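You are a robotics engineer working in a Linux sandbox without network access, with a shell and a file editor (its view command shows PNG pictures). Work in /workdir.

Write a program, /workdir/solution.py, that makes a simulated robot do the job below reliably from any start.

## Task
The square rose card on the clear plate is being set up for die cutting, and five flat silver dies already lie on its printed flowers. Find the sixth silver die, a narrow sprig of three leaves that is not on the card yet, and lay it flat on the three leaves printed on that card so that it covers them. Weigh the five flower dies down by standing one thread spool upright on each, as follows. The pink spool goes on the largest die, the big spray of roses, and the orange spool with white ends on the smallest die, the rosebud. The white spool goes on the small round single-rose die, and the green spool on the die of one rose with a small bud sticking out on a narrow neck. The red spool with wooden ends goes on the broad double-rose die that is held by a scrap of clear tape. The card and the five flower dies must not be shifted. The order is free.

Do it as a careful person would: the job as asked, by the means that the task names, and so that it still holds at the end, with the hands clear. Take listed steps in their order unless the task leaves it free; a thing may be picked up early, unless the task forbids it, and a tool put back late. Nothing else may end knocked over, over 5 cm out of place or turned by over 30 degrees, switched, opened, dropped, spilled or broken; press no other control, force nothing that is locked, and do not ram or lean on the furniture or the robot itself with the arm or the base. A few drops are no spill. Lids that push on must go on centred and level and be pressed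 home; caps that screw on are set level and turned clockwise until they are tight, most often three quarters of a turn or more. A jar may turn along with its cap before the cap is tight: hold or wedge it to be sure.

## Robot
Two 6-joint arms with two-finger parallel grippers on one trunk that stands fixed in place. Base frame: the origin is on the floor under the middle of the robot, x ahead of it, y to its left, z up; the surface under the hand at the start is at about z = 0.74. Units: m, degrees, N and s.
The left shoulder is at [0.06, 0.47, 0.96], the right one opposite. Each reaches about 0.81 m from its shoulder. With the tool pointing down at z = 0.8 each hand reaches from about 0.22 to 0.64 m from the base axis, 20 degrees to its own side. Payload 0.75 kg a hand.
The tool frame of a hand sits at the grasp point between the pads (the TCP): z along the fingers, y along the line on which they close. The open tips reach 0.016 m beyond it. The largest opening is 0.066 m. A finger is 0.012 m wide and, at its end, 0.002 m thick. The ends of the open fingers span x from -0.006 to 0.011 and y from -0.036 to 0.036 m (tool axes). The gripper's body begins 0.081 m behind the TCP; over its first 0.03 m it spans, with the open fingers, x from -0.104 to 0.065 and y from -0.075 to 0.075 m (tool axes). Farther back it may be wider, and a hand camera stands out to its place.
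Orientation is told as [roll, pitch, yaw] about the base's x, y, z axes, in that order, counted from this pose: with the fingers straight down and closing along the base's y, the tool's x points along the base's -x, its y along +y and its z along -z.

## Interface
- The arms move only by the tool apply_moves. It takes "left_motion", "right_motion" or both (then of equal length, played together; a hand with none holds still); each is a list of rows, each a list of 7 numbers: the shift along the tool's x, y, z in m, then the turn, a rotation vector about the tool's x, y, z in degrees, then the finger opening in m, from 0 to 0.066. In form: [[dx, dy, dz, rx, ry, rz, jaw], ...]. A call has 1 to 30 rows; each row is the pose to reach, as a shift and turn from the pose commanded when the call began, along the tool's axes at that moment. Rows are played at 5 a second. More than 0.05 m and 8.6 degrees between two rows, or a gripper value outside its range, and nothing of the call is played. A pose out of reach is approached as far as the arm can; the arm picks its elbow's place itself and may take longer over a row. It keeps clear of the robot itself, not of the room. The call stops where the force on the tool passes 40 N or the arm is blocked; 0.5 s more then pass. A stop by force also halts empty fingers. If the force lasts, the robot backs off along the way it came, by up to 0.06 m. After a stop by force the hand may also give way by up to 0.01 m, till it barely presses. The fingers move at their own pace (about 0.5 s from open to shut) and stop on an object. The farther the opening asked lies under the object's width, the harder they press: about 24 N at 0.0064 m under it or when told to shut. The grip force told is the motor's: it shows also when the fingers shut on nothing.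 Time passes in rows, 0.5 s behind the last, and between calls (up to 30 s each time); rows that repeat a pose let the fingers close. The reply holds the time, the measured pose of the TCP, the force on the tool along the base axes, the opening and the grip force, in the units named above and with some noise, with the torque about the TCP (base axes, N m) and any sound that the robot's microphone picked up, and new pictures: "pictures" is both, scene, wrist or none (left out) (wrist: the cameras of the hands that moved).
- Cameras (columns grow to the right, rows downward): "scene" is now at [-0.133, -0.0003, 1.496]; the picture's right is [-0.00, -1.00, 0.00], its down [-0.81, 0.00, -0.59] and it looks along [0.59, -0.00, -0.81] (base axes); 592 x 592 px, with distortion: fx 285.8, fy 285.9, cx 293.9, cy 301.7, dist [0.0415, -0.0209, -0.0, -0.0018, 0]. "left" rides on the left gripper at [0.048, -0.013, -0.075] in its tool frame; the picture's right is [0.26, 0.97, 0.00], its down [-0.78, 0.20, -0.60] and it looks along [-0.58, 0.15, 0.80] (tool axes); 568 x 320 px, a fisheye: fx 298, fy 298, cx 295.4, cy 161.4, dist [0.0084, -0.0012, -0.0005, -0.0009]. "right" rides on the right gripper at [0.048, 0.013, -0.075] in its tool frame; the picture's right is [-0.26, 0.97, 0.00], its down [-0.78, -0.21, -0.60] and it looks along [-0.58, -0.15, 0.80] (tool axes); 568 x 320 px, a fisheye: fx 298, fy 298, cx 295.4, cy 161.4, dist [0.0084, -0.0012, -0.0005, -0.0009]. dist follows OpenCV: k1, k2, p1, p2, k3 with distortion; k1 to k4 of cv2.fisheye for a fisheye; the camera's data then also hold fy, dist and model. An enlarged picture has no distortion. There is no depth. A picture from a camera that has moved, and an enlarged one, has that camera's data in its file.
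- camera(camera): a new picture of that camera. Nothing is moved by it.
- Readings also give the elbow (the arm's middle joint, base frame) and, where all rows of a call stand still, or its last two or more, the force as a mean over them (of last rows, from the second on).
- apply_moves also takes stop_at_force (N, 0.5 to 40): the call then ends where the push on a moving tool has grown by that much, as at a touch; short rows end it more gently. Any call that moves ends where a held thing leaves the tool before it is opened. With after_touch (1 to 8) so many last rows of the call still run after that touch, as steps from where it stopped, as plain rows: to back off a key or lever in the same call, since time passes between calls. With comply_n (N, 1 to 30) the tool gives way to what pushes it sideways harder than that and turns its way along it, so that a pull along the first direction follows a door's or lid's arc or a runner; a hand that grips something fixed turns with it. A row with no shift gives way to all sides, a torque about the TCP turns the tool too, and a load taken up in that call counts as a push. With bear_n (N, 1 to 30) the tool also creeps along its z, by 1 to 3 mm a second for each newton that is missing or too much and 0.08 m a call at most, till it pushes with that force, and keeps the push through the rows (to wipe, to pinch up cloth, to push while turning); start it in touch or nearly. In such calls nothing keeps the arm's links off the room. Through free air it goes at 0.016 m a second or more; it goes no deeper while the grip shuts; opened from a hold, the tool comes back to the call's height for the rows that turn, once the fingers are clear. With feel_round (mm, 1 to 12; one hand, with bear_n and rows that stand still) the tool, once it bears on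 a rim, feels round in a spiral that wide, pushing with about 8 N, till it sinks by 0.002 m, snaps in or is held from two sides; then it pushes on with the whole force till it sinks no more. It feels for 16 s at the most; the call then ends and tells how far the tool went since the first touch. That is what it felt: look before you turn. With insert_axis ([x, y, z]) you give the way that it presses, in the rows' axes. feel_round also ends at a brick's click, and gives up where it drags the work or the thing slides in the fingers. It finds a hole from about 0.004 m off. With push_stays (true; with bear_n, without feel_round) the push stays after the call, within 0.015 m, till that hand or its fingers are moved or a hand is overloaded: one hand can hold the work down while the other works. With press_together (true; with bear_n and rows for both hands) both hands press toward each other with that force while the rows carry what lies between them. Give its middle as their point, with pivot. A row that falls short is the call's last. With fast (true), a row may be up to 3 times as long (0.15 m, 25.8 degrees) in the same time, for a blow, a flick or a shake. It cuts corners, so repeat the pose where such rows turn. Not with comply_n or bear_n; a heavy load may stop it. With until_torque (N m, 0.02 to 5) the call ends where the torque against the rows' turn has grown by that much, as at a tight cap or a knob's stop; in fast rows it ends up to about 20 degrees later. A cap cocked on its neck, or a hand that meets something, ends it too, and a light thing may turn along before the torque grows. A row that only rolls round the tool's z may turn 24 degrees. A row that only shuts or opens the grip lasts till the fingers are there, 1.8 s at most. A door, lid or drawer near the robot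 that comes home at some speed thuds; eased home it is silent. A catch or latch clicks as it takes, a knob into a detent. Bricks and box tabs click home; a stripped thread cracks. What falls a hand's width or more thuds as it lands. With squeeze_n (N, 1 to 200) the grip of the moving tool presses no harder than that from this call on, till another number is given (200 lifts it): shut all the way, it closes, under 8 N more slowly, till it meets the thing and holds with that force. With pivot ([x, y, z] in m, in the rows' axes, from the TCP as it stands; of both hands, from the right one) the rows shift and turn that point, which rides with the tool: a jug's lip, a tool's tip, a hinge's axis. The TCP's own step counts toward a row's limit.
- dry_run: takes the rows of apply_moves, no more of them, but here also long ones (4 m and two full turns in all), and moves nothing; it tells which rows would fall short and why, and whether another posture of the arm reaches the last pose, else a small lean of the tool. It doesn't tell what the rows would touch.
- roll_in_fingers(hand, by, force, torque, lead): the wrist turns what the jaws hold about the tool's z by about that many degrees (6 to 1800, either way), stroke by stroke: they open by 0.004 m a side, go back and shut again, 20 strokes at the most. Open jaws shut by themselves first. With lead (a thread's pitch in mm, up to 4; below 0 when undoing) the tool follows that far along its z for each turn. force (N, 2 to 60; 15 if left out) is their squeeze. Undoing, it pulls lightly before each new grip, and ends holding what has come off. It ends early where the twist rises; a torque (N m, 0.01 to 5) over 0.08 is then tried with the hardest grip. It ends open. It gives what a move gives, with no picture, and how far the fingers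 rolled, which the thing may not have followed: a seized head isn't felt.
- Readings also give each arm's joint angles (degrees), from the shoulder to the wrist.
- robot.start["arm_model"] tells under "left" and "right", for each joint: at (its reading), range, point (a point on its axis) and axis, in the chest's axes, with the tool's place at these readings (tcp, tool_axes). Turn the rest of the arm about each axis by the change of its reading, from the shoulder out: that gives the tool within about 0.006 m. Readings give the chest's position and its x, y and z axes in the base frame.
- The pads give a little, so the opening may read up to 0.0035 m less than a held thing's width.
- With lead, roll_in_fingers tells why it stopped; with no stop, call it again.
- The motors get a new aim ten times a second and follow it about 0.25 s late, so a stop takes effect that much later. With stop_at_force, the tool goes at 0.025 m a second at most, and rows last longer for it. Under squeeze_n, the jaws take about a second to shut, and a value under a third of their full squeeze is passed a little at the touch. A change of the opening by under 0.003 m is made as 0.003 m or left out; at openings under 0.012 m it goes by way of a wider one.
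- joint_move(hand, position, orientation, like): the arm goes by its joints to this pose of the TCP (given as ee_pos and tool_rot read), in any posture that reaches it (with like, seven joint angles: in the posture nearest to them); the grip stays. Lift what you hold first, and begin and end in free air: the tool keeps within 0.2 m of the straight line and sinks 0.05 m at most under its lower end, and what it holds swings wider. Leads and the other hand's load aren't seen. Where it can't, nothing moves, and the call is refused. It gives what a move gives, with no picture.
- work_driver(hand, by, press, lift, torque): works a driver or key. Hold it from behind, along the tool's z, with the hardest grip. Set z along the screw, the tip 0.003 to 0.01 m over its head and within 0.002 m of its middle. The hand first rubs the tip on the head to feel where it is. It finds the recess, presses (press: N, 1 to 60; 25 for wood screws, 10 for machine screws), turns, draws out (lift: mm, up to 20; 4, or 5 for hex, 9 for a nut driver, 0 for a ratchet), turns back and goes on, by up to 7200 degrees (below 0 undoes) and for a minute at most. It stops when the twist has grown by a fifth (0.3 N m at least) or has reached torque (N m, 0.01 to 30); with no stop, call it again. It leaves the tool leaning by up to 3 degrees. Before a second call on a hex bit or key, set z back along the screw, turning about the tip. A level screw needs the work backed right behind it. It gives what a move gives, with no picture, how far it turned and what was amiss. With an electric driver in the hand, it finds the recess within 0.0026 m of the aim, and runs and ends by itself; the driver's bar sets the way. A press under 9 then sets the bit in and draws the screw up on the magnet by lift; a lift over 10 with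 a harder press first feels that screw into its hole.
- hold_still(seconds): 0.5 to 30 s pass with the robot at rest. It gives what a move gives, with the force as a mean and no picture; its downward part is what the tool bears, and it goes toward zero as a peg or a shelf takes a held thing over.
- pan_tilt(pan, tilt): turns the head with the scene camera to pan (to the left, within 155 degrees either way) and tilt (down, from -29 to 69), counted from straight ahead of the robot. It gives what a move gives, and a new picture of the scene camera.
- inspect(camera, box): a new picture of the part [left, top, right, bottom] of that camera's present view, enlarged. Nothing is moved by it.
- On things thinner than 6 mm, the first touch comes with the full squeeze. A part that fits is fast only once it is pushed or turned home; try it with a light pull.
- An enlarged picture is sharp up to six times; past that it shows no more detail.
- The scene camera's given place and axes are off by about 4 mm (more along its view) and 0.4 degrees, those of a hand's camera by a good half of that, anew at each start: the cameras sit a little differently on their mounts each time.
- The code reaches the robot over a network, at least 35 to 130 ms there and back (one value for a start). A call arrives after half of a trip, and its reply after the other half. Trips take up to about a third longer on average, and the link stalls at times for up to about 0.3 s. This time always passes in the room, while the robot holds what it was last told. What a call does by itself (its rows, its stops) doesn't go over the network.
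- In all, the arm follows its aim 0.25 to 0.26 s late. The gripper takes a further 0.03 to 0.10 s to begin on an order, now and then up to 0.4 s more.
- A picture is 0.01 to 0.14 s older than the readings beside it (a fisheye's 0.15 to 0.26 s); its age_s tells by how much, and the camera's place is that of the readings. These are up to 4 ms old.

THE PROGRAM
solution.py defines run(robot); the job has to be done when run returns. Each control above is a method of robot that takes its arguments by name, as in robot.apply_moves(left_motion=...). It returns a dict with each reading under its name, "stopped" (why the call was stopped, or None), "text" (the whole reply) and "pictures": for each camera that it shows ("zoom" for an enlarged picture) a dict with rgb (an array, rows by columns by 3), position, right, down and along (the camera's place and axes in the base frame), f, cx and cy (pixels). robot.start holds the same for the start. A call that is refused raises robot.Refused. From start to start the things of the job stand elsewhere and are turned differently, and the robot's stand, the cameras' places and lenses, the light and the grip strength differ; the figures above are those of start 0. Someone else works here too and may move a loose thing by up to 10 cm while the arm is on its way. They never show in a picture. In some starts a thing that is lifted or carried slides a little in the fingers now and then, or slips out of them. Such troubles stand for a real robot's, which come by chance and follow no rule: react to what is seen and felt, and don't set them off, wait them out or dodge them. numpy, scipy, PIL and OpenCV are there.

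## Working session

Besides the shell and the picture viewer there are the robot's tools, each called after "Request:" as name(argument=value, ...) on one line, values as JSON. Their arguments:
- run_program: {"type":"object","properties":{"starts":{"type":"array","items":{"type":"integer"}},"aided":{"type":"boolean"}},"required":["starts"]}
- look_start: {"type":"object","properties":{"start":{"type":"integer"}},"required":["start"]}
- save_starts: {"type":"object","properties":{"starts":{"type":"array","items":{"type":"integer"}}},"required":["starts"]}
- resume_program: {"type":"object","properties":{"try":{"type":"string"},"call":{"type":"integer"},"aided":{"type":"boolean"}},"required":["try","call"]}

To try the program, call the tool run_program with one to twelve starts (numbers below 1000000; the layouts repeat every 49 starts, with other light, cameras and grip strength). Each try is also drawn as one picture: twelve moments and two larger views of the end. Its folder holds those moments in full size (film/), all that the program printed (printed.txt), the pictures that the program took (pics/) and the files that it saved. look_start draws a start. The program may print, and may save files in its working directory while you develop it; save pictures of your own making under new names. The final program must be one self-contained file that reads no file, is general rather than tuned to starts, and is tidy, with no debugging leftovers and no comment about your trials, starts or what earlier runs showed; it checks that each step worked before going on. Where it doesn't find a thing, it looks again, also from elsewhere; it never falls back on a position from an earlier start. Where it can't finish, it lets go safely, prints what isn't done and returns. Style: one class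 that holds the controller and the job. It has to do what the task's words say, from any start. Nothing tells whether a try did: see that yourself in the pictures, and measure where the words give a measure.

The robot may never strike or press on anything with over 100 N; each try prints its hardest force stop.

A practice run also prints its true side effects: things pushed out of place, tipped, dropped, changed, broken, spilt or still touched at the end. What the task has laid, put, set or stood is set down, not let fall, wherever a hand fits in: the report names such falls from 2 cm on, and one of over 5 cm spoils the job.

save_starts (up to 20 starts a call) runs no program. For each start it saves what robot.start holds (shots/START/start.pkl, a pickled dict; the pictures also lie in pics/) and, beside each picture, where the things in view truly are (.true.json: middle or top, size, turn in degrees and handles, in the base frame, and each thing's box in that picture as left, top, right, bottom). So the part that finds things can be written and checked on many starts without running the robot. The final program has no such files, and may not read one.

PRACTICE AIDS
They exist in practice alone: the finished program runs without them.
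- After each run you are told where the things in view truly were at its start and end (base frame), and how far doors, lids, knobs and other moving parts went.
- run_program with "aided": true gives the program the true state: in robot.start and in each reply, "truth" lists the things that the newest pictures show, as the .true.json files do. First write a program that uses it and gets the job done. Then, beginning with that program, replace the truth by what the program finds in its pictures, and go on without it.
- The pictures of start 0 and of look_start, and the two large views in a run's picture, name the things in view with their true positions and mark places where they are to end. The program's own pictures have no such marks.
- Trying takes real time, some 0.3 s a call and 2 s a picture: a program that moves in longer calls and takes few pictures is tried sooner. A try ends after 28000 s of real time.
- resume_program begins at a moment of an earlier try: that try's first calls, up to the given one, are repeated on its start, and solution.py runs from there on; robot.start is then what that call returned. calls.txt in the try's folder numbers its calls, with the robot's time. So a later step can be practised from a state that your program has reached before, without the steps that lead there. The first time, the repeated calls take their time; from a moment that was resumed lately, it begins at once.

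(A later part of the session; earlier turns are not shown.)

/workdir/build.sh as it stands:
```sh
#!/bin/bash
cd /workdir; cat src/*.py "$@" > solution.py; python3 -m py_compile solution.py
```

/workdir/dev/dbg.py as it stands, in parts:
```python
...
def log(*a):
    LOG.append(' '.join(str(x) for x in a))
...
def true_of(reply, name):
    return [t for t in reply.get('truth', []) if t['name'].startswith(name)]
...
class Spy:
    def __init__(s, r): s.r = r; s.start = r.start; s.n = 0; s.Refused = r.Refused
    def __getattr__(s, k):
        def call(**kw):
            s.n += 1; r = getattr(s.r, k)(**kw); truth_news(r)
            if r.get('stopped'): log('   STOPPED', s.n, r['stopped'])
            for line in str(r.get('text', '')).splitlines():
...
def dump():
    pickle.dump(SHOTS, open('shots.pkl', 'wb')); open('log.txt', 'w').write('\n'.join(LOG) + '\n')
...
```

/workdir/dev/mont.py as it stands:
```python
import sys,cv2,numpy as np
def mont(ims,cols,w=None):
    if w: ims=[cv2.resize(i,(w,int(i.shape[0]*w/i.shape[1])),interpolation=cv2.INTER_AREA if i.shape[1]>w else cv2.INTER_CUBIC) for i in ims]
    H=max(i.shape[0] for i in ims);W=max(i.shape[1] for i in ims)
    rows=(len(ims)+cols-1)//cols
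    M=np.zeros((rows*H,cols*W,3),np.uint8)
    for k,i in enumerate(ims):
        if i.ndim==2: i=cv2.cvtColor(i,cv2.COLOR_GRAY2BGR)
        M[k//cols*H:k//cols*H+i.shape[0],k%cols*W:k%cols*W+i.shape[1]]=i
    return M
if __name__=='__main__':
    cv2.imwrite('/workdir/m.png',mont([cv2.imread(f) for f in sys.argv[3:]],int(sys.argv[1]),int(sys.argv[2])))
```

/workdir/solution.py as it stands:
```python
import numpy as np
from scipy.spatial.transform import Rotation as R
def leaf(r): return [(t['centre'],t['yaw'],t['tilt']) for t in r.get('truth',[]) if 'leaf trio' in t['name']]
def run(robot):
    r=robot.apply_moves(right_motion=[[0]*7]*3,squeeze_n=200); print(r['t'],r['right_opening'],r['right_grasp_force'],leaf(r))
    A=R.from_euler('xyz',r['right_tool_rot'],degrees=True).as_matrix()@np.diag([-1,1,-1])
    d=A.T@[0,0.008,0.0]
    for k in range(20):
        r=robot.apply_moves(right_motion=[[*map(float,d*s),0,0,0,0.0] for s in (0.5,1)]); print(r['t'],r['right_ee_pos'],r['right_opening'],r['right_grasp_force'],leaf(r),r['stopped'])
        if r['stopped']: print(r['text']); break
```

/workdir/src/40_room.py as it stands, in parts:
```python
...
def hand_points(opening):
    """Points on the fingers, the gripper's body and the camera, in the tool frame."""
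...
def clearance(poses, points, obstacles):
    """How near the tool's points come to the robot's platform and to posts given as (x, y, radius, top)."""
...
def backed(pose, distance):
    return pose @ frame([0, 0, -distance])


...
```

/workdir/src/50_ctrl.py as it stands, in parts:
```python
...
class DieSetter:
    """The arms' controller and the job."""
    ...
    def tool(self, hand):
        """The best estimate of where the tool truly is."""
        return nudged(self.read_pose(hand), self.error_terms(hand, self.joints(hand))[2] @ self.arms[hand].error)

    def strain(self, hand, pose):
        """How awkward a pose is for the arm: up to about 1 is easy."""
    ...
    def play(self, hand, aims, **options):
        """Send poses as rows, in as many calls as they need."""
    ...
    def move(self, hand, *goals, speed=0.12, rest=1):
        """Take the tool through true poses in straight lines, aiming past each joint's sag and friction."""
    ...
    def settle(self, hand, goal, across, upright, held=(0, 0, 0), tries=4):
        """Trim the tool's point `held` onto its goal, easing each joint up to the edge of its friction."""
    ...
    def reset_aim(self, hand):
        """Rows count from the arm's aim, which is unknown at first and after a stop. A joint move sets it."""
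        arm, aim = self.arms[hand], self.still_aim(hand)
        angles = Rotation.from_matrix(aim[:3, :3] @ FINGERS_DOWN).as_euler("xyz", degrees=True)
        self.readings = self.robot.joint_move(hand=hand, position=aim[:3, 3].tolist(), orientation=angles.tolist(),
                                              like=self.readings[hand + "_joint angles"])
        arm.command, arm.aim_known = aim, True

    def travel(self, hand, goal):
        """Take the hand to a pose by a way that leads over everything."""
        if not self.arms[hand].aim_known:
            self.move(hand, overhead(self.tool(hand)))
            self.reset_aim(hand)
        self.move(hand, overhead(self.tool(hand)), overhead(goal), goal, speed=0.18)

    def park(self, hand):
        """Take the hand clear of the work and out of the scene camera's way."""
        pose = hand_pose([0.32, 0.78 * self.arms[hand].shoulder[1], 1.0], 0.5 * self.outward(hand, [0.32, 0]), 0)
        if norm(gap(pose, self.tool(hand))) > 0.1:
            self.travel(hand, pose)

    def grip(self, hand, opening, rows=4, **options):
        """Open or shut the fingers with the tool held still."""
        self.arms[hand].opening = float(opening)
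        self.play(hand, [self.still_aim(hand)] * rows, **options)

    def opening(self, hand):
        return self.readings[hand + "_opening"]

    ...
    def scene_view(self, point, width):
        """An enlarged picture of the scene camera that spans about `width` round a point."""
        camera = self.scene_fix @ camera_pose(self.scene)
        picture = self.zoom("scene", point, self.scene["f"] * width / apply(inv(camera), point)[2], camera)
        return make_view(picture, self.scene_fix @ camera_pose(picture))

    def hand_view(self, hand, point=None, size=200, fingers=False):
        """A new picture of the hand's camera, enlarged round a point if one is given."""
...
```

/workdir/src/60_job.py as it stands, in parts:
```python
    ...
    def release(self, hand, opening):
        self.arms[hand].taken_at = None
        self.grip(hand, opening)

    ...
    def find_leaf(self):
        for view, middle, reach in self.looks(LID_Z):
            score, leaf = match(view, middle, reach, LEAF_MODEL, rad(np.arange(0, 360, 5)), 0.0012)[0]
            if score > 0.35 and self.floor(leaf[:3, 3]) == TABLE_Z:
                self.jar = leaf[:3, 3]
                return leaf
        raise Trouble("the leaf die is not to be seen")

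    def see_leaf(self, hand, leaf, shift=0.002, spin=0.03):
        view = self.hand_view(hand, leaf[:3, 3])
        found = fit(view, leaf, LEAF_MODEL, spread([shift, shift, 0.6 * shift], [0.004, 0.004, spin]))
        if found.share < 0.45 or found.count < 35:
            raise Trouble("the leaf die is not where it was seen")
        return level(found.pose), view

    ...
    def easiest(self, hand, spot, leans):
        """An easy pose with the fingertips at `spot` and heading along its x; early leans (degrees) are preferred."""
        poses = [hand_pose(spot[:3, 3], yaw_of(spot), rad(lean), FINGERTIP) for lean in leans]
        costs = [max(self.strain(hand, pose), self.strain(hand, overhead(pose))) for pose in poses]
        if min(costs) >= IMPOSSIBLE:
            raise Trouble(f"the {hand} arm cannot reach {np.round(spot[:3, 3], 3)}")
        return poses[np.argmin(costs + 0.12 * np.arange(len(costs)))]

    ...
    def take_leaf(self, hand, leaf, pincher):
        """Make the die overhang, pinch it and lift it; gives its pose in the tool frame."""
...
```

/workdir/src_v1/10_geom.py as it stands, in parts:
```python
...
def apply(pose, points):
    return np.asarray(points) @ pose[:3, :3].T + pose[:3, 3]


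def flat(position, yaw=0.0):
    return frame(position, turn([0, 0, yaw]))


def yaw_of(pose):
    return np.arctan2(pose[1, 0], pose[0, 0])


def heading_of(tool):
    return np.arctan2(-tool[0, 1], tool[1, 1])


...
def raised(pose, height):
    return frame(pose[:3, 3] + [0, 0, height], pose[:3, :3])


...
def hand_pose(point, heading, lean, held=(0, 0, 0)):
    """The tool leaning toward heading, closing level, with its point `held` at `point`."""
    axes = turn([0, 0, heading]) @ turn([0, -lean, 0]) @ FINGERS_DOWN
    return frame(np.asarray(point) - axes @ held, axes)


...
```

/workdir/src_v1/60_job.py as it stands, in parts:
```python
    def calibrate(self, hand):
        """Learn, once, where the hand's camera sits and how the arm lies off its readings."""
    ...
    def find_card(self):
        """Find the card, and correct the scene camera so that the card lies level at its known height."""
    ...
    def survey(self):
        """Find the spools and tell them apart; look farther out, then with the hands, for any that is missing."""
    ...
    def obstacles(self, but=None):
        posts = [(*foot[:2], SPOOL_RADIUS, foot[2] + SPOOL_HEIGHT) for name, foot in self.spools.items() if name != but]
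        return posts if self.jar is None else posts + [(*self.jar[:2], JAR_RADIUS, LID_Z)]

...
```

View /workdir/runs/020_start6/film/03_59s.png

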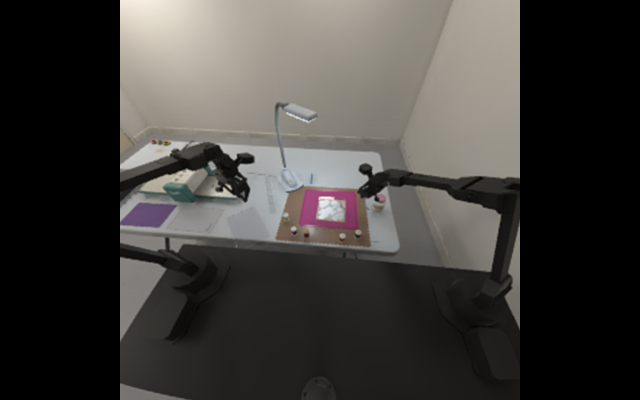

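```bash
cd /workdir && for d in runs/020_start6 runs/020_start9 runs/020_start7 runs/019_start3; do echo == $d; grep -E "see_held|route" $d/log.txt | cut -c1-110; done
```

```text
== runs/020_start6
  see_held c41 t54 [-16.5  -3.9  23.3] [-21.6   1.  -53.1] 0.012
route c77 t82 white left cost 4.5 [ 26.  -85.3] [538.  -14.8 746.5]
route c82 t106 white left cost 4.0 [26.   3.3] [538.  -14.8 746.5]
  see_held c94 t122 [13.9 -0.1 35.5] [-24.7   0.2 -51.7] 0.0237
  see_held c96 t127 [14.   0.1 35.5] [-24.8   0.1 -51.6] 0.0237
  see_held c99 t129 [14.  -0.  35.6] [-24.9   0.2 -51.6] 0.0237
route c112 t146 red left cost 1.9 [ 14.  -74.7] [526.6  41.3 746.5]
  see_held c125 t164 [10.5  0.5 36.6] [-14.1  -0.5 -55.5] 0.0231
  see_held c127 t168 [10.4  0.8 37.3] [-14.3  -0.6 -55.5] 0.0231
  see_held c130 t170 [10.4  0.8 37.2] [-14.3  -0.7 -55.5] 0.0231
route c145 t189 orange right cost 0.8 [14.  68.9] [489.4 -45.9 746.5]
  see_held c154 t202 [10.   0.1 35.7] [-14.3  -0.  -55.5] 0.0231
  see_held c156 t206 [10.  -0.1 35.6] [-14.3   0.2 -55.5] 0.0231
  see_held c159 t208 [ 9.9  0.1 35.7] [-14.2  -0.  -55.5] 0.0231
route c169 t222 pink left cost 1.4 [ 10.  -58.7] [465.2  21.1 746.5]
  see_held c181 t237 [ 7.8  0.3 36.6] [ -9.7   0.2 -56.5] 0.023
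  see_held c183 t241 [ 7.8  0.3 36.8] [ -9.7   0.2 -56.5] 0.023
  see_held c186 t244 [ 7.8  0.3 36.7] [ -9.7   0.2 -56.5] 0.023
route c200 t264 green right cost 1.2 [10.  50.8] [440.7 -43.4 746.5]
  see_held c209 t276 [10.3 -0.1 36.4] [-10.4   0.2 -56.3] 0.0231
  see_held c211 t279 [10.4 -0.3 36.4] [-10.5   0.4 -56.3] 0.0231
  see_held c214 t281 [10.4 -0.2 36.3] [-10.5   0.3 -56.3] 0.0231
== runs/020_start9
  see_held c45 t62 [-15.6  -2.3  23.4] [-20.2   0.8 -53.6] 0.0118
route c85 t103 white left cost 4.0 [  26.  -101.5] [529.5  -7.2 746.5]
  see_held c95 t133 [12.7 -0.  31.6] [-24.8   0.2 -51.6] 0.0232
  see_held c97 t138 [12.3  0.5 30.9] [-23.3  -0.4 -52.3] 0.0223
  see_held c100 t140 [12.3  0.4 30.7] [-22.8  -0.3 -52.6] 0.0223
route c115 t161 red left cost 1.1 [ 14.  -65.2] [518.   48.9 746.5]
  see_held c126 t176 [ 8.2  0.4 34.2] [-13.1   0.1 -55.8] 0.0229
  see_held c128 t180 [ 8.7 -0.8 33.9] [-13.4   1.5 -55.7] 0.0226
  see_held c131 t183 [ 8.8 -0.9 33.9] [-13.5   1.6 -55.7] 0.0226
route c142 t198 orange right cost 0.7 [14.  82.9] [481.1 -38.4 746.5]
  see_held c151 t212 [ 9.8  0.1 34.4] [-13.4  -0.1 -55.7] 0.0226
  see_held c153 t216 [ 9.9 -0.  34.3] [-13.4   0.1 -55.7] 0.0226
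  see_held c156 t219 [10.7 -1.  31.3] [-14.    1.4 -55.5] 0.022
route c166 t232 pink left cost 1.7 [ 10.  -82.1] [456.6  28.5 746.5]
  see_held c177 t247 [ 8.5  0.5 34.9] [-10.4  -0.4 -56.3] 0.0226
  see_held c179 t251 [ 8.5  0.6 35. ] [-10.4  -0.5 -56.3] 0.0226
  see_held c182 t254 [ 8.5  0.6 35. ] [-10.4  -0.4 -56.3] 0.0226
route c190 t266 green right cost 1.7 [10.  72.2] [432.4 -36.  746.5]
  see_held c199 t278 [ 8.1  0.1 34.9] [ -9.7  -0.1 -56.5] 0.0226
  see_held c201 t282 [ 8.2 -0.  34.8] [ -9.8   0.1 -56.4] 0.0226
  see_held c204 t284 [ 8.1  0.1 34.9] [ -9.7  -0.1 -56.5] 0.0226
== runs/020_start7
  see_held c42 t55 [-17.2  -6.9  25. ] [-21.6   0.  -53.1] 0.012
  see_held c45 t61 [-16.9  -6.8  24.7] [-21.3   0.6 -53.2] 0.012
  see_held c48 t64 [-17.   -6.8  24.7] [-21.7   1.4 -53. ] 0.012
  see_held c53 t69 [-17.3  -6.9  25.1] [-21.4  -0.7 -53.2] 0.012
route c61 t78 white left cost 2.7 [18. -2.] [491.5  -7.5 746.5]
  see_held c78 t101 [12.   0.5 34.3] [-18.   -0.3 -54.4] 0.023
  see_held c80 t105 [12.1  0.5 34.3] [-18.   -0.3 -54.4] 0.023
  see_held c83 t108 [12.3  0.6 34. ] [-18.1  -0.5 -54.4] 0.023
route c91 t119 red left cost 1.6 [ 10. -84.] [480.   48.6 746.5]
  see_held c100 t131 [ 8.7  0.9 35.6] [-10.1  -0.8 -56.4] 0.0226
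  see_held c102 t135 [ 8.7  1.  35.5] [-10.   -1.  -56.4] 0.0226
  see_held c105 t137 [ 8.6  1.  35.5] [ -9.8  -0.9 -56.4] 0.0226
route c113 t148 orange right cost 1.0 [14.  94.4] [443.1 -38.8 746.5]
  see_held c122 t161 [10.9 -0.1 36. ] [-14.3   0.2 -55.5] 0.023
  see_held c124 t165 [10.9  0.  36. ] [-14.2   0.1 -55.5] 0.023
  see_held c127 t167 [10.9 -0.2 36. ] [-14.2   0.4 -55.5] 0.023
route c135 t178 pink left cost 2.5 [ 6.  -5.2] [418.6  28.1 746.5]
  see_held c144 t190 [ 5.8 -0.1 34.7] [ -6.4   0.4 -56.9] 0.0226
  see_held c146 t194 [ 5.8 -0.  34.9] [ -6.5   0.4 -56.9] 0.0226
  see_held c149 t197 [ 5.8 -0.  34.9] [ -6.5   0.3 -56.9] 0.0226
route c155 t207 green left cost 1.6 [ 18.  -88.3] [394.4 -36.4 746.5]
  see_held c164 t220 [12.5  0.2 35. ] [-17.8   0.  -54.5] 0.0231
  see_held c166 t224 [12.5  0.3 35. ] [-17.9  -0.1 -54.4] 0.0231
  see_held c169 t226 [12.5  0.2 34.9] [-17.8  -0.1 -54.5] 0.0231
== runs/019_start3
route c54 t75 white left cost 1.7 [ 18.  -58.4] [535.3  34.9 746.5]
  see_held c71 t98 [11.4  0.  35. ] [-17.6   0.4 -54.5] 0.023
  see_held c73 t102 [11.6  0.2 34.9] [-17.8   0.1 -54.4] 0.023
  see_held c76 t105 [11.5  0.  35. ] [-17.8   0.3 -54.5] 0.023
route c84 t116 red left cost 1.1 [ 10.  -49.9] [524.3  91.1 746.5]
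  see_held c95 t132 [ 8.6  0.5 36.6] [-10.    0.2 -56.4] 0.023
  see_held c97 t136 [ 8.7  0.6 37.1] [-10.6  -0.4 -56.3] 0.023
  see_held c100 t138 [ 8.7  0.6 37.1] [-10.6  -0.3 -56.3] 0.023
route c107 t148 orange right cost 0.7 [18.  74.8] [486.6   4.1 746.5]
  see_held c118 t165 [11.1  0.  35.7] [-17.9   0.  -54.4] 0.023
  see_held c120 t169 [11.2 -0.1 35.6] [-17.9   0.2 -54.4] 0.023
  see_held c123 t171 [11.1  0.2 35.6] [-17.9  -0.1 -54.4] 0.023
route c130 t182 pink left cost 1.9 [  6.  -36.6] [462.8  71.2 746.5]
  see_held c140 t196 [ 6.4  0.  36.4] [ -4.8   0.3 -57.1] 0.023
  see_held c142 t200 [ 6.2  0.2 36.6] [ -4.7   0.2 -57.1] 0.023
  see_held c145 t202 [ 6.3  0.2 36.5] [ -4.7   0.1 -57.1] 0.023
route c155 t216 green left cost 1.4 [ 18.  -76.7] [437.9   6.9 746.5]
  see_held c165 t232 [11.2  0.1 35.4] [-17.9   0.3 -54.4] 0.023
  see_held c167 t236 [11.3  0.1 34.9] [-17.7   0.2 -54.5] 0.023
  see_held c170 t238 [11.4  0.1 34.8] [-17.7   0.1 -54.5] 0.023
```

```bash
cd /workdir && cat > dev/x3.py <<'EOF'

def truth_leaf(J):
    t = true_of(J.robot.camera(camera='scene'), 'leaf trio')[0]
    return t
def _run(robot):
    J = DieSetter(robot); hand = 'right'
    J.find_card(); J.survey(); J.calibrate(hand)
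    J.jar = np.array([0.5226, -0.2517, LID_Z])
    leaf = flat([0.537, -0.187, TABLE_Z], rad(99 + 118.3))
    J.arms[hand].opening = OPEN
    J.travel(hand, backed(hand_pose(leaf[:3, 3], rad(20), rad(15), FINGERTIP), 0.07))
    leaf, view = J.see_leaf(hand, leaf, 0.004, 0.06)
    pickle.dump(dict(leaf=leaf, view=(view.picture, view.camera)), open('v.pkl', 'wb'))
    J.robot.camera(camera='right')
    best = []
    for name, spot in (('A', LEAF_PINCH), ('A2', LEAF_PINCH @ flat([0, 0, 0], np.pi)), ('B', flat([0.024, -0.0004, 0], rad(180))), ('B2', flat([0.024, -0.0004, 0], 0))):
        for lean in (-20, -10, -4, 0, 4, 10, 20):
            S = leaf @ spot
            P = hand_pose([*S[:2, 3], leaf[2, 3]], yaw_of(S), rad(lean), FINGERTIP)
            log(name, lean, 'h%.0f' % np.degrees(heading_of(P)), 'strain %.1f' % J.strain(hand, P), 'room %.1f' % (1000 * clearance([P], hand_points(0.024), J.obstacles())))
EOF
./build.sh dev/dbg.py dev/x3.py
```

```text
(no output)
```

Request:
resume_program(try="020_start6", call=43, aided=true)

```text
start 6: the program crashed; ended at 59 s after 0 calls; force stops 0; side effects: die leaves was dropped, not set down; picture: runs/023_start6/film.png
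truly, at the start (base frame, m): leaf trio die middle [0.521, -0.251, 0.837], turned -90.0 degrees; leaves printed on the pink topper top [0.525, -0.056, 0.746], turned -92.0 degrees; thread spool middle [0.322, 0.175, 0.762], turned -95.0 degrees; rose spray die middle [0.47, 0.021, 0.746], turned -92.0 degrees; thread spool middle [0.333, -0.134, 0.762], turned 92.0 degrees; rose and bud die middle [0.444, -0.038, 0.746], turned -92.0 degrees; thread spool middle [0.315, 0.113, 0.762], turned -155.0 degrees; double rose die middle [0.528, 0.043, 0.746], turned -92.0 degrees; thread spool middle [0.401, 0.232, 0.762], turned -82.0 degrees; single rose die middle [0.54, -0.014, 0.746], turned -92.0 degrees; thread spool middle [0.306, -0.06, 0.762], turned -43.0 degrees; rosebud die middle [0.492, -0.048, 0.746], turned -92.0 degrees; bead jar lid middle [0.52, -0.25, 0.829], turned -90.0 degrees; lamp head middle [0.627, 0.163, 1.196], turned to -0.0 degrees (shut 0.0, open 60.0); bead jar middle [0.52, -0.25, 0.786], turned -90.0 degrees; brown non-stick liner middle [0.474, 0.034, 0.74], turned -90.0 degrees
truly, at the end (base frame, m): leaf trio die middle [0.537, -0.187, 0.741], turned 99.0 degrees; leaves printed on the pink topper top [0.525, -0.056, 0.746], turned -92.0 degrees; thread spool middle [0.322, 0.175, 0.762], turned -95.0 degrees; rose spray die middle [0.47, 0.021, 0.746], turned -92.0 degrees; thread spool middle [0.333, -0.134, 0.762], turned 92.0 degrees; rose and bud die middle [0.444, -0.038, 0.746], turned -92.0 degrees; thread spool middle [0.315, 0.113, 0.762], turned -155.0 degrees; double rose die middle [0.528, 0.043, 0.746], turned -92.0 degrees; thread spool middle [0.401, 0.232, 0.762], turned -82.0 degrees; single rose die middle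 [0.54, -0.014, 0.746], turned -92.0 degrees; thread spool middle [0.306, -0.06, 0.762], turned -43.0 degrees; rosebud die middle [0.492, -0.048, 0.746], turned -92.0 degrees; bead jar lid middle [0.52, -0.249, 0.829], turned -91.0 degrees; bead jar middle [0.52, -0.249, 0.786], turned -91.0 degrees; pink rose topper card middle [0.489, 0.001, 0.746], turned -92.0 degrees; scored cutting plate middle [0.468, 0.001, 0.744], turned -91.0 degrees
truly, parts that move: lamp head turns from 0 (shut) to 60 (open) degrees: -0 at the start, -0 to -0 on the way, -0 at the end
Traceback (most recent call last):
  File "solution.py", line 1268, in run
    try: _run(Spy(robot))
         ~~~~^^^^^^^^^^^^
  File "solution.py", line 1275, in _run
    J = DieSetter(robot); hand = 'right'
  File "solution.py", line 563, in __init__
    self.arms = {hand: self.make_arm(hand) for hand in HANDS}
                       ~~~~~~~~~~~~~^^^^^^
  File "solution.py", line 586, in make_arm
    mount=inv(self.read_pose(hand)) @ camera_pose(start["pictures"][hand]),
                                                  ~~~~~~~~~~~~~~~~~^^^^^^
KeyError: 'right'
```

```bash
cd /workdir && python3 - <<'EOF'
s=open('dev/dbg.py').read()
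s=s.replace("""    def __init__(s, r): s.r = r; s.start = r.start; s.n = 0; s.Refused = r.Refused
""","""    def __init__(s, r):
        s.r = r; s.start = dict(r.start); s.n = 0; s.Refused = r.Refused
        if r.start['t'] > 0:
            s.start['pictures'] = {c: r.camera(camera=c)['pictures'][c] for c in ('scene', 'left', 'right')}
""")
open('dev/dbg.py','w').write(s)
EOF
./build.sh dev/dbg.py dev/x3.py
```

```text
(no output)
```

Request:
resume_program(try="020_start6", call=43, aided=true)

```text
start 6: the program ran to its end; ended at 80 s after 21 calls; force stops 0; side effects: bead jar/cap is still touched; die leaves was dropped, not set down; picture: runs/024_start6/film.png
truly, at the start (base frame, m): leaf trio die middle [0.521, -0.251, 0.837], turned -90.0 degrees; leaves printed on the pink topper top [0.525, -0.056, 0.746], turned -92.0 degrees; thread spool middle [0.322, 0.175, 0.762], turned -95.0 degrees; rose spray die middle [0.47, 0.021, 0.746], turned -92.0 degrees; thread spool middle [0.333, -0.134, 0.762], turned 92.0 degrees; rose and bud die middle [0.444, -0.038, 0.746], turned -92.0 degrees; thread spool middle [0.315, 0.113, 0.762], turned -155.0 degrees; double rose die middle [0.528, 0.043, 0.746], turned -92.0 degrees; thread spool middle [0.401, 0.232, 0.762], turned -82.0 degrees; single rose die middle [0.54, -0.014, 0.746], turned -92.0 degrees; thread spool middle [0.306, -0.06, 0.762], turned -43.0 degrees; rosebud die middle [0.492, -0.048, 0.746], turned -92.0 degrees; bead jar lid middle [0.52, -0.25, 0.829], turned -90.0 degrees; lamp head middle [0.627, 0.163, 1.196], turned to -0.0 degrees (shut 0.0, open 60.0); bead jar middle [0.52, -0.25, 0.786], turned -90.0 degrees; brown non-stick liner middle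 [0.474, 0.034, 0.74], turned -90.0 degrees
truly, at the end (base frame, m): leaf trio die middle [0.537, -0.187, 0.741], turned 99.0 degrees; leaves printed on the pink topper top [0.525, -0.056, 0.746], turned -92.0 degrees; thread spool middle [0.322, 0.175, 0.762], turned -95.0 degrees; rose spray die middle [0.47, 0.021, 0.746], turned -92.0 degrees; thread spool middle [0.333, -0.134, 0.762], turned 92.0 degrees; rose and bud die middle [0.444, -0.038, 0.746], turned -92.0 degrees; thread spool middle [0.315, 0.113, 0.762], turned -155.0 degrees; double rose die middle [0.528, 0.043, 0.746], turned -92.0 degrees; thread spool middle [0.401, 0.232, 0.762], turned -82.0 degrees; single rose die middle [0.54, -0.014, 0.746], turned -92.0 degrees; thread spool middle [0.306, -0.06, 0.762], turned -43.0 degrees; rosebud die middle [0.492, -0.048, 0.746], turned -92.0 degrees; bead jar lid middle [0.536, -0.239, 0.831], turned -90.0 degrees; bead jar middle [0.529, -0.244, 0.79], turned -90.0 degrees; pink rose topper card middle [0.489, 0.001, 0.746], turned -92.0 degrees; scored cutting plate middle [0.468, 0.001, 0.744], turned -91.0 degrees
truly, parts that move: lamp head turns from 0 (shut) to 60 (open) degrees: -0 at the start, -0 to -0 on the way, -0 at the end
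```

```bash
cd /workdir && tail -42 runs/024_start6/log.txt | cut -c1-150; ls runs/024_start6/pics | tail; python3 - <<'EOF'
import cv2,glob
fs=sorted(glob.glob('/workdir/runs/024_start6/pics/*.png'))[-2:]
import sys; sys.path.insert(0,'/workdir/dev')
from mont import mont
cv2.imwrite('/workdir/m.png',mont([cv2.imread(f) for f in fs]+[cv2.imread(sorted(glob.glob('/workdir/runs/024_start6/film/*.png'))[-1])],2,640))
EOF
```

```text
   #2 card 0.28 n363 d [3.2 0.7 2.1] [-0.1  0.5  1.3] at [486.8  -0.6 747.8] yaw 178.3 tilt 0.5
   #3 card 0.28 n367 d [ 0.7 -3.2  2.1] [0.5 0.1 1.3] at [486.8  -0.6 747.8] yaw -91.7 tilt 0.5
survey c7 t64 w(399,229) r(314,111) o(306,-62) p(321,173) g(332,-136)
  move c8 t70 r to [452.2 -38.7 886.7] miss [-0.8  2.5 -1. ] h48 l20
  grip c9 t71 ('right', 0.03) 0.048
   #9 other 0.88 n74 d [ 1.2  2.9 -4.6] [ 0.1 -0.  -0.3] at [450.  -40.7 892.9] yaw -131.6 tilt 159.7
  grip c11 t73 ('right', 0.066) 0.066
   #10 other 1.00 n84 d [-1.7  2.2  2.6] [ 0.  -0.1 -0.2] at [453.9 -37.5 887.2] yaw -131.5 tilt 159.8
   #11 card 0.86 n836 d [4.5 8.6 0.9] [ 1.1 -0.9 -3.3] at [491.5   7.6 746.6] yaw -5.3 tilt 1.4
  move c14 t76 r to [431.3 -23.9 849.6] miss [-0.6 -0.7  0.8] h23 l30
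   #12 card 0.84 n767 d [-2.7  3.8  1.1] [0.8 0.2 0.3] at [484.2   3.1 746.8] yaw -1.7 tilt 0.8
      TRUE bead jar lid (0.536, -0.239, 0.831, -90.0, 12)
  move c16 t80 r to [ 523.9 -191.8  827.1] miss [-10.4  -5.5 -27.3] h20 l15
   #13 leaf 0.89 n139 d [-0.6  0.5  0.1] [-0.   0.   0.6] at [ 537.8 -187.1  740.4] yaw -142.1 tilt 0.0
A -20 h-129 strain 100.0 room -18.7
A -10 h-129 strain 100.0 room -12.5
A -4 h-129 strain 100.0 room -3.0
A 0 h-129 strain 100.0 room 2.8
A 4 h-129 strain 100.0 room 8.1
A 10 h-129 strain 100.0 room 15.1
A 20 h-129 strain 100.0 room 24.0
A2 -20 h51 strain 100.0 room 34.8
A2 -10 h51 strain 100.0 room 15.7
A2 -4 h51 strain 100.0 room 6.5
A2 0 h51 strain 0.9 room 2.8
A2 4 h51 strain 0.3 room -2.2
A2 10 h51 strain 0.2 room -10.0
A2 20 h51 strain 0.4 room -22.3
B -20 h38 strain 100.0 room 2.1
B -10 h38 strain 0.3 room -2.8
B -4 h38 strain 0.0 room -8.9
B 0 h38 strain 0.0 room -13.0
B 4 h38 strain 0.1 room -17.0
B 10 h38 strain 0.1 room -22.8
B 20 h38 strain 0.5 room -27.9
B2 -20 h-142 strain 100.0 room -27.6
B2 -10 h-142 strain 100.0 room -23.4
B2 -4 h-142 strain 100.0 room -24.1
B2 0 h-142 strain 100.0 room -26.8
B2 4 h-142 strain 100.0 room -28.2
B2 10 h-142 strain 100.0 room -23.2
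B2 20 h-142 strain 100.0 room -12.2
072_right.json
072_right.png
073_right.json
073_right.png
076_right.json
076_right.png
078_zoom.json
078_zoom.png
079_right.json
079_right.png
```

View /workdir/m.png

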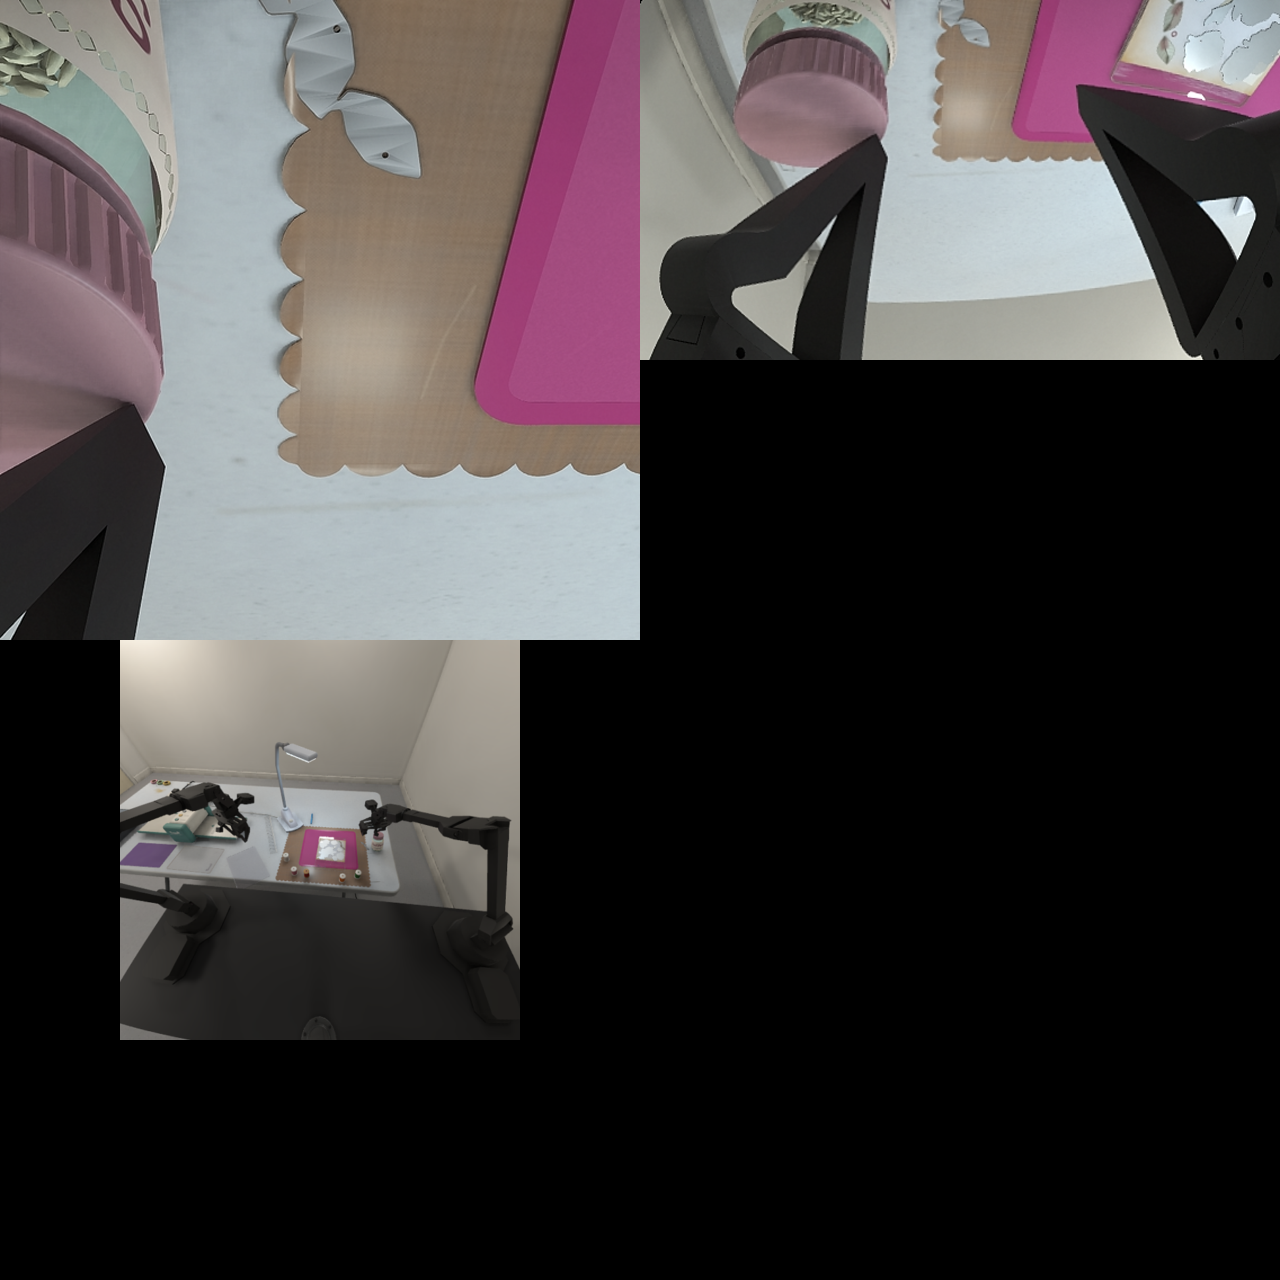

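```bash
cd /workdir && cat > dev/x3.py <<'EOF'

def _run(robot):
    J = DieSetter(robot); hand = 'right'
    J.find_card(); J.survey()
    leaf, goal = J.find_leaf(), J.card @ LEAF_ON_CARD
    J.calibrate(hand)
    held = J.take_leaf(hand, leaf, inv(goal) @ J.easiest(hand, goal @ LEAF_PINCH, range(22, 40, 2)))
    spot = flat([*(J.jar[:2] + [-0.14, -0.02]), TABLE_Z], rad(10))
    log('spot', spot[:3, 3] * 1000)
    P = spot @ inv(held)
    J.move(hand, raised(P, 0.11), raised(P, 0.01))
    J.move(hand, raised(P, 0.004), speed=0.02)
    J.release(hand, 0.02)
    J.move(hand, backed(P, 0.07))
    J.see_leaf(hand, spot)
    J.robot.camera(camera='right')
    J.park(hand)
    J.scene_view([0.42, -0.3, TABLE_Z], 0.6)
EOF
./build.sh dev/dbg.py dev/x3.py
```

```text
(no output)
```

Request:
run_program(starts=[7], aided=true)

```text
start 7: the program ran to its end; ended at 63 s after 47 calls; force stops 0; side effects: none; picture: runs/025_start7/film.png
truly, at the start (base frame, m): leaf trio die middle [0.471, -0.251, 0.837], turned -90.0 degrees; leaves printed on the pink topper top [0.475, -0.056, 0.746], turned -92.0 degrees; thread spool middle [0.283, 0.24, 0.762], turned 115.0 degrees; rose spray die middle [0.42, 0.021, 0.746], turned -92.0 degrees; thread spool middle [0.277, -0.088, 0.762], turned 132.0 degrees; rose and bud die middle [0.394, -0.038, 0.746], turned -92.0 degrees; thread spool middle [0.283, 0.156, 0.762], turned -16.0 degrees; double rose die middle [0.478, 0.043, 0.746], turned -92.0 degrees; thread spool middle [0.344, 0.209, 0.762], turned -29.0 degrees; single rose die middle [0.49, -0.014, 0.746], turned -92.0 degrees; thread spool middle [0.275, -0.02, 0.762], turned -174.0 degrees; rosebud die middle [0.442, -0.048, 0.746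], turned -92.0 degrees; bead jar lid middle [0.47, -0.25, 0.829], turned -90.0 degrees; lamp head middle [0.577, 0.163, 1.196], turned to -0.0 degrees (shut 0.0, open 60.0); bead jar middle [0.47, -0.25, 0.786], turned -90.0 degrees; brown non-stick liner middle [0.424, 0.034, 0.74], turned -90.0 degrees
truly, at the end (base frame, m): leaf trio die middle [0.329, -0.269, 0.74], turned -109.0 degrees; leaves printed on the pink topper top [0.475, -0.056, 0.746], turned -92.0 degrees; thread spool middle [0.283, 0.24, 0.762], turned 115.0 degrees; rose spray die middle [0.42, 0.021, 0.746], turned -92.0 degrees; thread spool middle [0.277, -0.088, 0.762], turned 132.0 degrees; rose and bud die middle [0.394, -0.038, 0.746], turned -92.0 degrees; thread spool middle [0.283, 0.156, 0.762], turned -16.0 degrees; double rose die middle [0.478, 0.043, 0.746], turned -92.0 degrees; thread spool middle [0.344, 0.209, 0.762], turned -29.0 degrees; single rose die middle [0.49, -0.014, 0.746], turned -92.0 degrees; thread spool middle [0.275, -0.02, 0.762], turned -174.0 degrees; rosebud die middle [0.442, -0.048, 0.746], turned -92.0 degrees; bead jar lid middle [0.47, -0.25, 0.829], turned -90.0 degrees; frosted plastic shim middle [0.291, 0.424, 0.74], turned -52.0 degrees; bead jar middle [0.47, -0.25, 0.786], turned -90.0 degrees; clear grid ruler middle [0.535, 0.374, 0.741], turned 23.0 degrees
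truly, parts that move: lamp head turns from 0 (shut) to 60 (open) degrees: -0 at the start, -0 to -0 on the way, -0 at the end
```

```bash
cd /workdir && tail -12 runs/025_start7/log.txt | cut -c1-150; python3 - <<'EOF'
import cv2,glob
fs=sorted(glob.glob('/workdir/runs/025_start7/pics/*.png'))[-3:]
import sys; sys.path.insert(0,'/workdir/dev')
from mont import mont
cv2.imwrite('/workdir/m.png',mont([cv2.imread(f) for f in (fs[0],fs[2])],2,640))
EOF
```

```text
   #23 leaf 0.76 n119 d [ 1.7 -0.4 -0.9] [ 2.5 -1.5 -1.4] at [ 464.2 -252.2  847.5] yaw 26.3 tilt 2.8
  see_held c39 t51 [-16.7  -7.7  24.8] [-19.7  -1.2 -53.8] 0.012
spot [ 333.8 -264.7  740.3]
      TRUE leaf trio die (0.33, -0.269, 0.75, -109.0, 2)
  move c40 t55 r to [ 308.4 -267.5  767.7] miss [-0.6 -0.2  1.5] h25 l20
      TRUE leaf trio die (0.329, -0.269, 0.744, -109.0, 2)
  move c41 t57 r to [ 308.4 -267.5  761.7] miss [ 0.8 -0.4  1.7] h25 l20
      TRUE leaf trio die (0.329, -0.269, 0.74, -109.0, 0)
  grip c42 t58 ('right', 0.02) 0.02
  move c43 t60 r to [ 285.9 -276.3  823.4] miss [-0.7 -0.6 -0.4] h25 l20
   #24 leaf 0.84 n220 d [-2.  -0.1 -0. ] [0.1 0.2 0.4] at [ 331.8 -265.2  740.3] yaw 10.4 tilt 0.2
  move c46 t63 r to [ 320.  -366.7 1000. ] miss [-0.2  0.8 -0.1] h31 l0
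```

View /workdir/m.png

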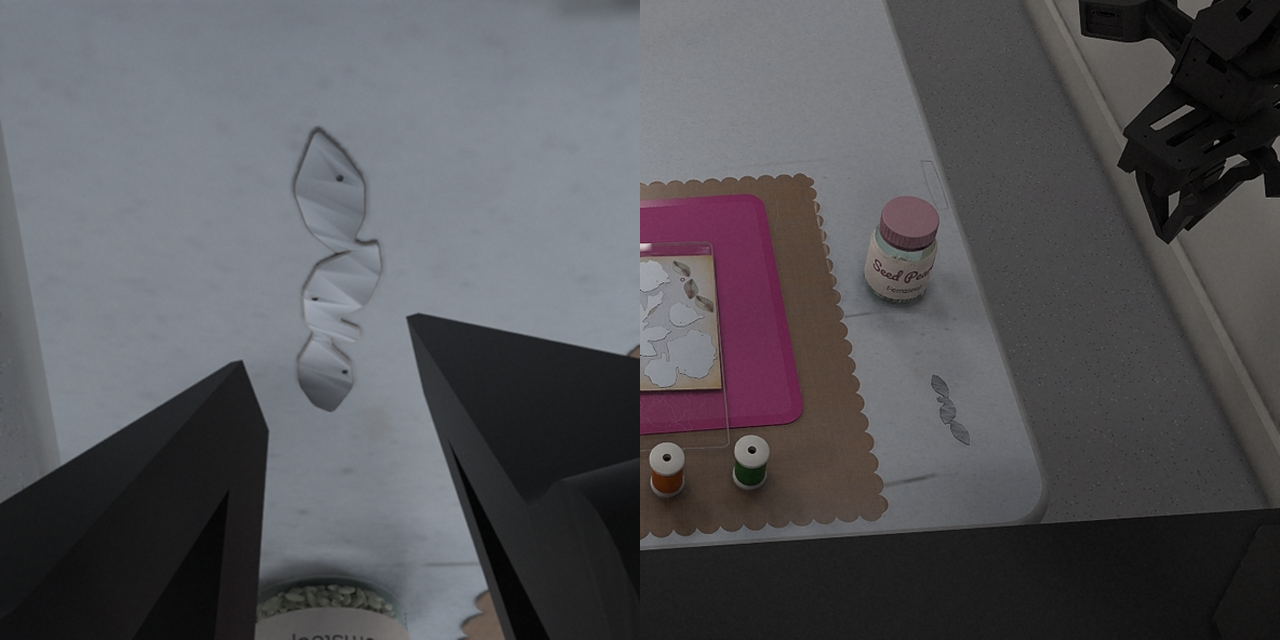

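```bash
cd /workdir && cat > dev/x4.py <<'EOF'

def _run(robot):
    J = DieSetter(robot); hand = 'right'
    J.find_card(); J.calibrate(hand)
    leaf = flat([0.3318, -0.2652, TABLE_Z], rad(10.4))
    for lean, depth, force in ((4, 0.002, 4), (22, 0.002, 4), (22, 0.004, 10), (4, 0.004, 10), (12, 0.001, 2)):
        log('TRIAL', lean, depth, force)
        def pinch():
            S = leaf @ LEAF_PINCH
            return hand_pose([*S[:2, 3], leaf[2, 3]], yaw_of(S), rad(lean), FINGERTIP)
        J.arms[hand].opening = 0.024
        J.move(hand, backed(pinch(), 0.05))
        leaf, _ = J.see_leaf(hand, leaf, 0.003, 0.1)
        for height in (0.02, 0.005):
            J.move(hand, raised(pinch(), height), speed=0.06)
            leaf, _ = J.see_leaf(hand, leaf, 0.0012)
        J.settle(hand, raised(pinch(), 0.004), 0.001, 0.003, FINGERTIP)
        J.move(hand, raised(pinch(), -depth), speed=0.01)
        log('force', J.readings['right_wrist_force'], 'tip', apply(J.tool(hand), FINGERTIP) * 1000)
        J.see_leaf(hand, leaf, 0.0012)
        J.arms[hand].opening = 0.0
        J.play(hand, [J.arms[hand].command] * 8, squeeze_n=force)
        log('opening', J.opening(hand), J.readings['right_grasp_force'], 'force', J.readings['right_wrist_force'], 'tip', apply(J.tool(hand), FINGERTIP) * 1000)
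        J.hand_view(hand, leaf[:3, 3])
        try:
            J.move(hand, raised(pinch(), 0.012), speed=0.02)
        except Trouble as t: log(t); J.reset_aim(hand)
        log('opening', J.opening(hand), J.readings['right_grasp_force'])
        J.hand_view(hand, leaf[:3, 3])
        if J.opening(hand) > 0.006:
            J.move(hand, raised(pinch(), 0.002), speed=0.02)
        J.grip(hand, 0.024, rows=6, squeeze_n=20)
EOF
./build.sh dev/dbg.py dev/x4.py
```

```text
(no output)
```

Request:
resume_program(try="025_start7", call=47, aided=true)

```text
start 7: the program crashed; ended at 111 s after 38 calls; force stops 1, the hardest at 44 N; side effects: none; picture: runs/026_start7/film.png
truly, at the start (base frame, m): leaf trio die middle [0.471, -0.251, 0.837], turned -90.0 degrees; leaves printed on the pink topper top [0.475, -0.056, 0.746], turned -92.0 degrees; thread spool middle [0.283, 0.24, 0.762], turned 115.0 degrees; rose spray die middle [0.42, 0.021, 0.746], turned -92.0 degrees; thread spool middle [0.277, -0.088, 0.762], turned 132.0 degrees; rose and bud die middle [0.394, -0.038, 0.746], turned -92.0 degrees; thread spool middle [0.283, 0.156, 0.762], turned -16.0 degrees; double rose die middle [0.478, 0.043, 0.746], turned -92.0 degrees; thread spool middle [0.344, 0.209, 0.762], turned -29.0 degrees; single rose die middle [0.49, -0.014, 0.746], turned -92.0 degrees; thread spool middle [0.275, -0.02, 0.762], turned -174.0 degrees; rosebud die middle [0.442, -0.048, 0.746], turned -92.0 degrees; bead jar lid middle [0.47, -0.25, 0.829], turned -90.0 degrees; lamp head middle [0.577, 0.163, 1.196], turned to -0.0 degrees (shut 0.0, open 60.0); bead jar middle [0.47, -0.25, 0.786], turned -90.0 degrees; brown non-stick liner middle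 [0.424, 0.034, 0.74], turned -90.0 degrees
truly, at the end (base frame, m): leaf trio die middle [0.329, -0.271, 0.74], turned -106.0 degrees; leaves printed on the pink topper top [0.475, -0.056, 0.746], turned -92.0 degrees; thread spool middle [0.283, 0.24, 0.762], turned 115.0 degrees; rose spray die middle [0.42, 0.021, 0.746], turned -92.0 degrees; thread spool middle [0.277, -0.088, 0.762], turned 132.0 degrees; rose and bud die middle [0.394, -0.038, 0.746], turned -92.0 degrees; thread spool middle [0.283, 0.156, 0.762], turned -16.0 degrees; double rose die middle [0.478, 0.043, 0.746], turned -92.0 degrees; thread spool middle [0.344, 0.209, 0.762], turned -29.0 degrees; single rose die middle [0.49, -0.014, 0.746], turned -92.0 degrees; thread spool middle [0.275, -0.02, 0.762], turned -174.0 degrees; rosebud die middle [0.442, -0.048, 0.746], turned -92.0 degrees; bead jar middle [0.47, -0.25, 0.786], turned -90.0 degrees; bead jar lid middle [0.47, -0.25, 0.829], turned -90.0 degrees; frosted plastic shim middle [0.291, 0.424, 0.74], turned -52.0 degrees; scored cutting plate middle [0.418, 0.001, 0.744], turned -91.0 degrees
truly, parts that move: lamp head turns from 0 (shut) to 60 (open) degrees: -0 at the start, -0 to -0 on the way, -0 at the end
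Traceback (most recent call last):
  File "solution.py", line 1271, in run
    try: _run(Spy(robot))
         ~~~~^^^^^^^^^^^^
  File "solution.py", line 1290, in _run
    J.move(hand, raised(pinch(), -depth), speed=0.01)
    ~~~~~~^^^^^^^^^^^^^^^^^^^^^^^^^^^^^^^^^^^^^^^^^^^
  File "solution.py", line 1254, in g
    r = f(self, *a, **k); tag = '%s c%d t%.0f' % (name, self.robot.n, self.readings['t'])
  File "solution.py", line 708, in move
    self.play(hand, aims + aims[-1:] * rest)
    ~~~~~~~~~^^^^^^^^^^^^^^^^^^^^^^^^^^^^^^^
  File "solution.py", line 676, in play
    raise Trouble(f"the {hand} arm was stopped: {self.readings['stopped']}")
<run_path>.Trouble: the right arm was stopped: stopped in row 7 (right hand): the force on the tool passed its limit at 44 N (the readings are from after the stop); the commanded pose is now the measured one
```

```bash
cd /workdir && d=$(ls -d runs/* | tail -1); sed -n '/TRIAL/,$p' $d/log.txt | cut -c1-150
```

```text
TRIAL 4 0.002 4
  move c13 t82 r to [ 310.2 -267.6  808.2] miss [-0.2 -0.5  0.2] h23 l4
   #8 leaf 0.88 n230 d [-2.  -0.8 -1.2] [-0.   0.1 -0.2] at [ 330.  -266.3  739.1] yaw 10.2 tilt 0.1
  move c15 t84 r to [ 311.7 -267.3  777.1] miss [-0.6 -0.3  1.5] h23 l4
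   #9 leaf 0.83 n218 d [ 0.3  0.3 -1.2] [-0.   0.3  0.2] at [ 330.3 -266.   737.9] yaw 10.4 tilt 0.3
  move c17 t86 r to [ 311.9 -267.   760.9] miss [-0.7 -0.7  0.5] h23 l4
   #10 leaf 0.77 n202 d [ 0.3  0.3 -0. ] [-0.   0.2  0. ] at [ 330.5 -265.6  737.9] yaw 10.5 tilt 0.2
  settle c18 t86 r to [ 312.2 -266.6  759.9] miss [-0.4 -0.3 -0.5] h23 l4
  move c19 t88 r to [ 312.2 -266.6  753.9] miss [-0.2 -0.1 -4.6] h23 l4
force [-5.4, -3.7, 27.7] tip [ 305.2 -269.6  740.5]
   #11 leaf 0.77 n202 d [ 0.2 -0.1 -0.2] [-0.   0.3  0. ] at [ 330.8 -265.7  737.7] yaw 10.5 tilt 0.3
      TRUE leaf trio die (0.329, -0.27, 0.74, -108.0, 0)
opening 0.0186 2.1 force [-6.5, -6.7, 29.1] tip [ 306.3 -272.3  740.4]
      TRUE leaf trio die (0.329, -0.271, 0.74, -106.0, 0)
  move c23 t98 r to [ 312.2 -266.6  767.9] miss [-1.6 -1.3  0.1] h23 l4
opening 0.0 4.2
  grip c25 t99 ('right', 0.024) 0.024
TRIAL 22 0.002 4
  move c26 t101 r to [ 289.6 -276.4  803.8] miss [-0.8 -0.9  0. ] h23 l22
   #12 leaf 0.68 n178 d [0.1 0.  1.3] [0.  0.3 2.9] at [ 330.7 -265.5  739.2] yaw 13.3 tilt 0.3
  move c28 t104 r to [ 307.1 -270.1  778.7] miss [-0.3  0.   1.6] h26 l22
   #13 leaf 0.65 n171 d [ 0.8  0.2 -0.3] [-0.   0.2 -0.1] at [ 331.4 -265.1  738.8] yaw 13.2 tilt 0.2
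  move c30 t106 r to [ 307.8 -269.6  763.3] miss [-0.2 -0.2  1.5] h26 l22
   #14 leaf 0.65 n171 d [-1.7 -0.4  0.1] [0.1 0.5 0.2] at [ 329.8 -265.9  739. ] yaw 13.4 tilt 0.5
  settle c34 t109 r to [ 306.2 -270.5  762.5] miss [ 0.  -0.2  0.3] h26 l22
   STOPPED 35 stopped in row 7 (right hand): the force on the tool passed its limit at 44 N (the readings are from after the stop); the commanded pose
```

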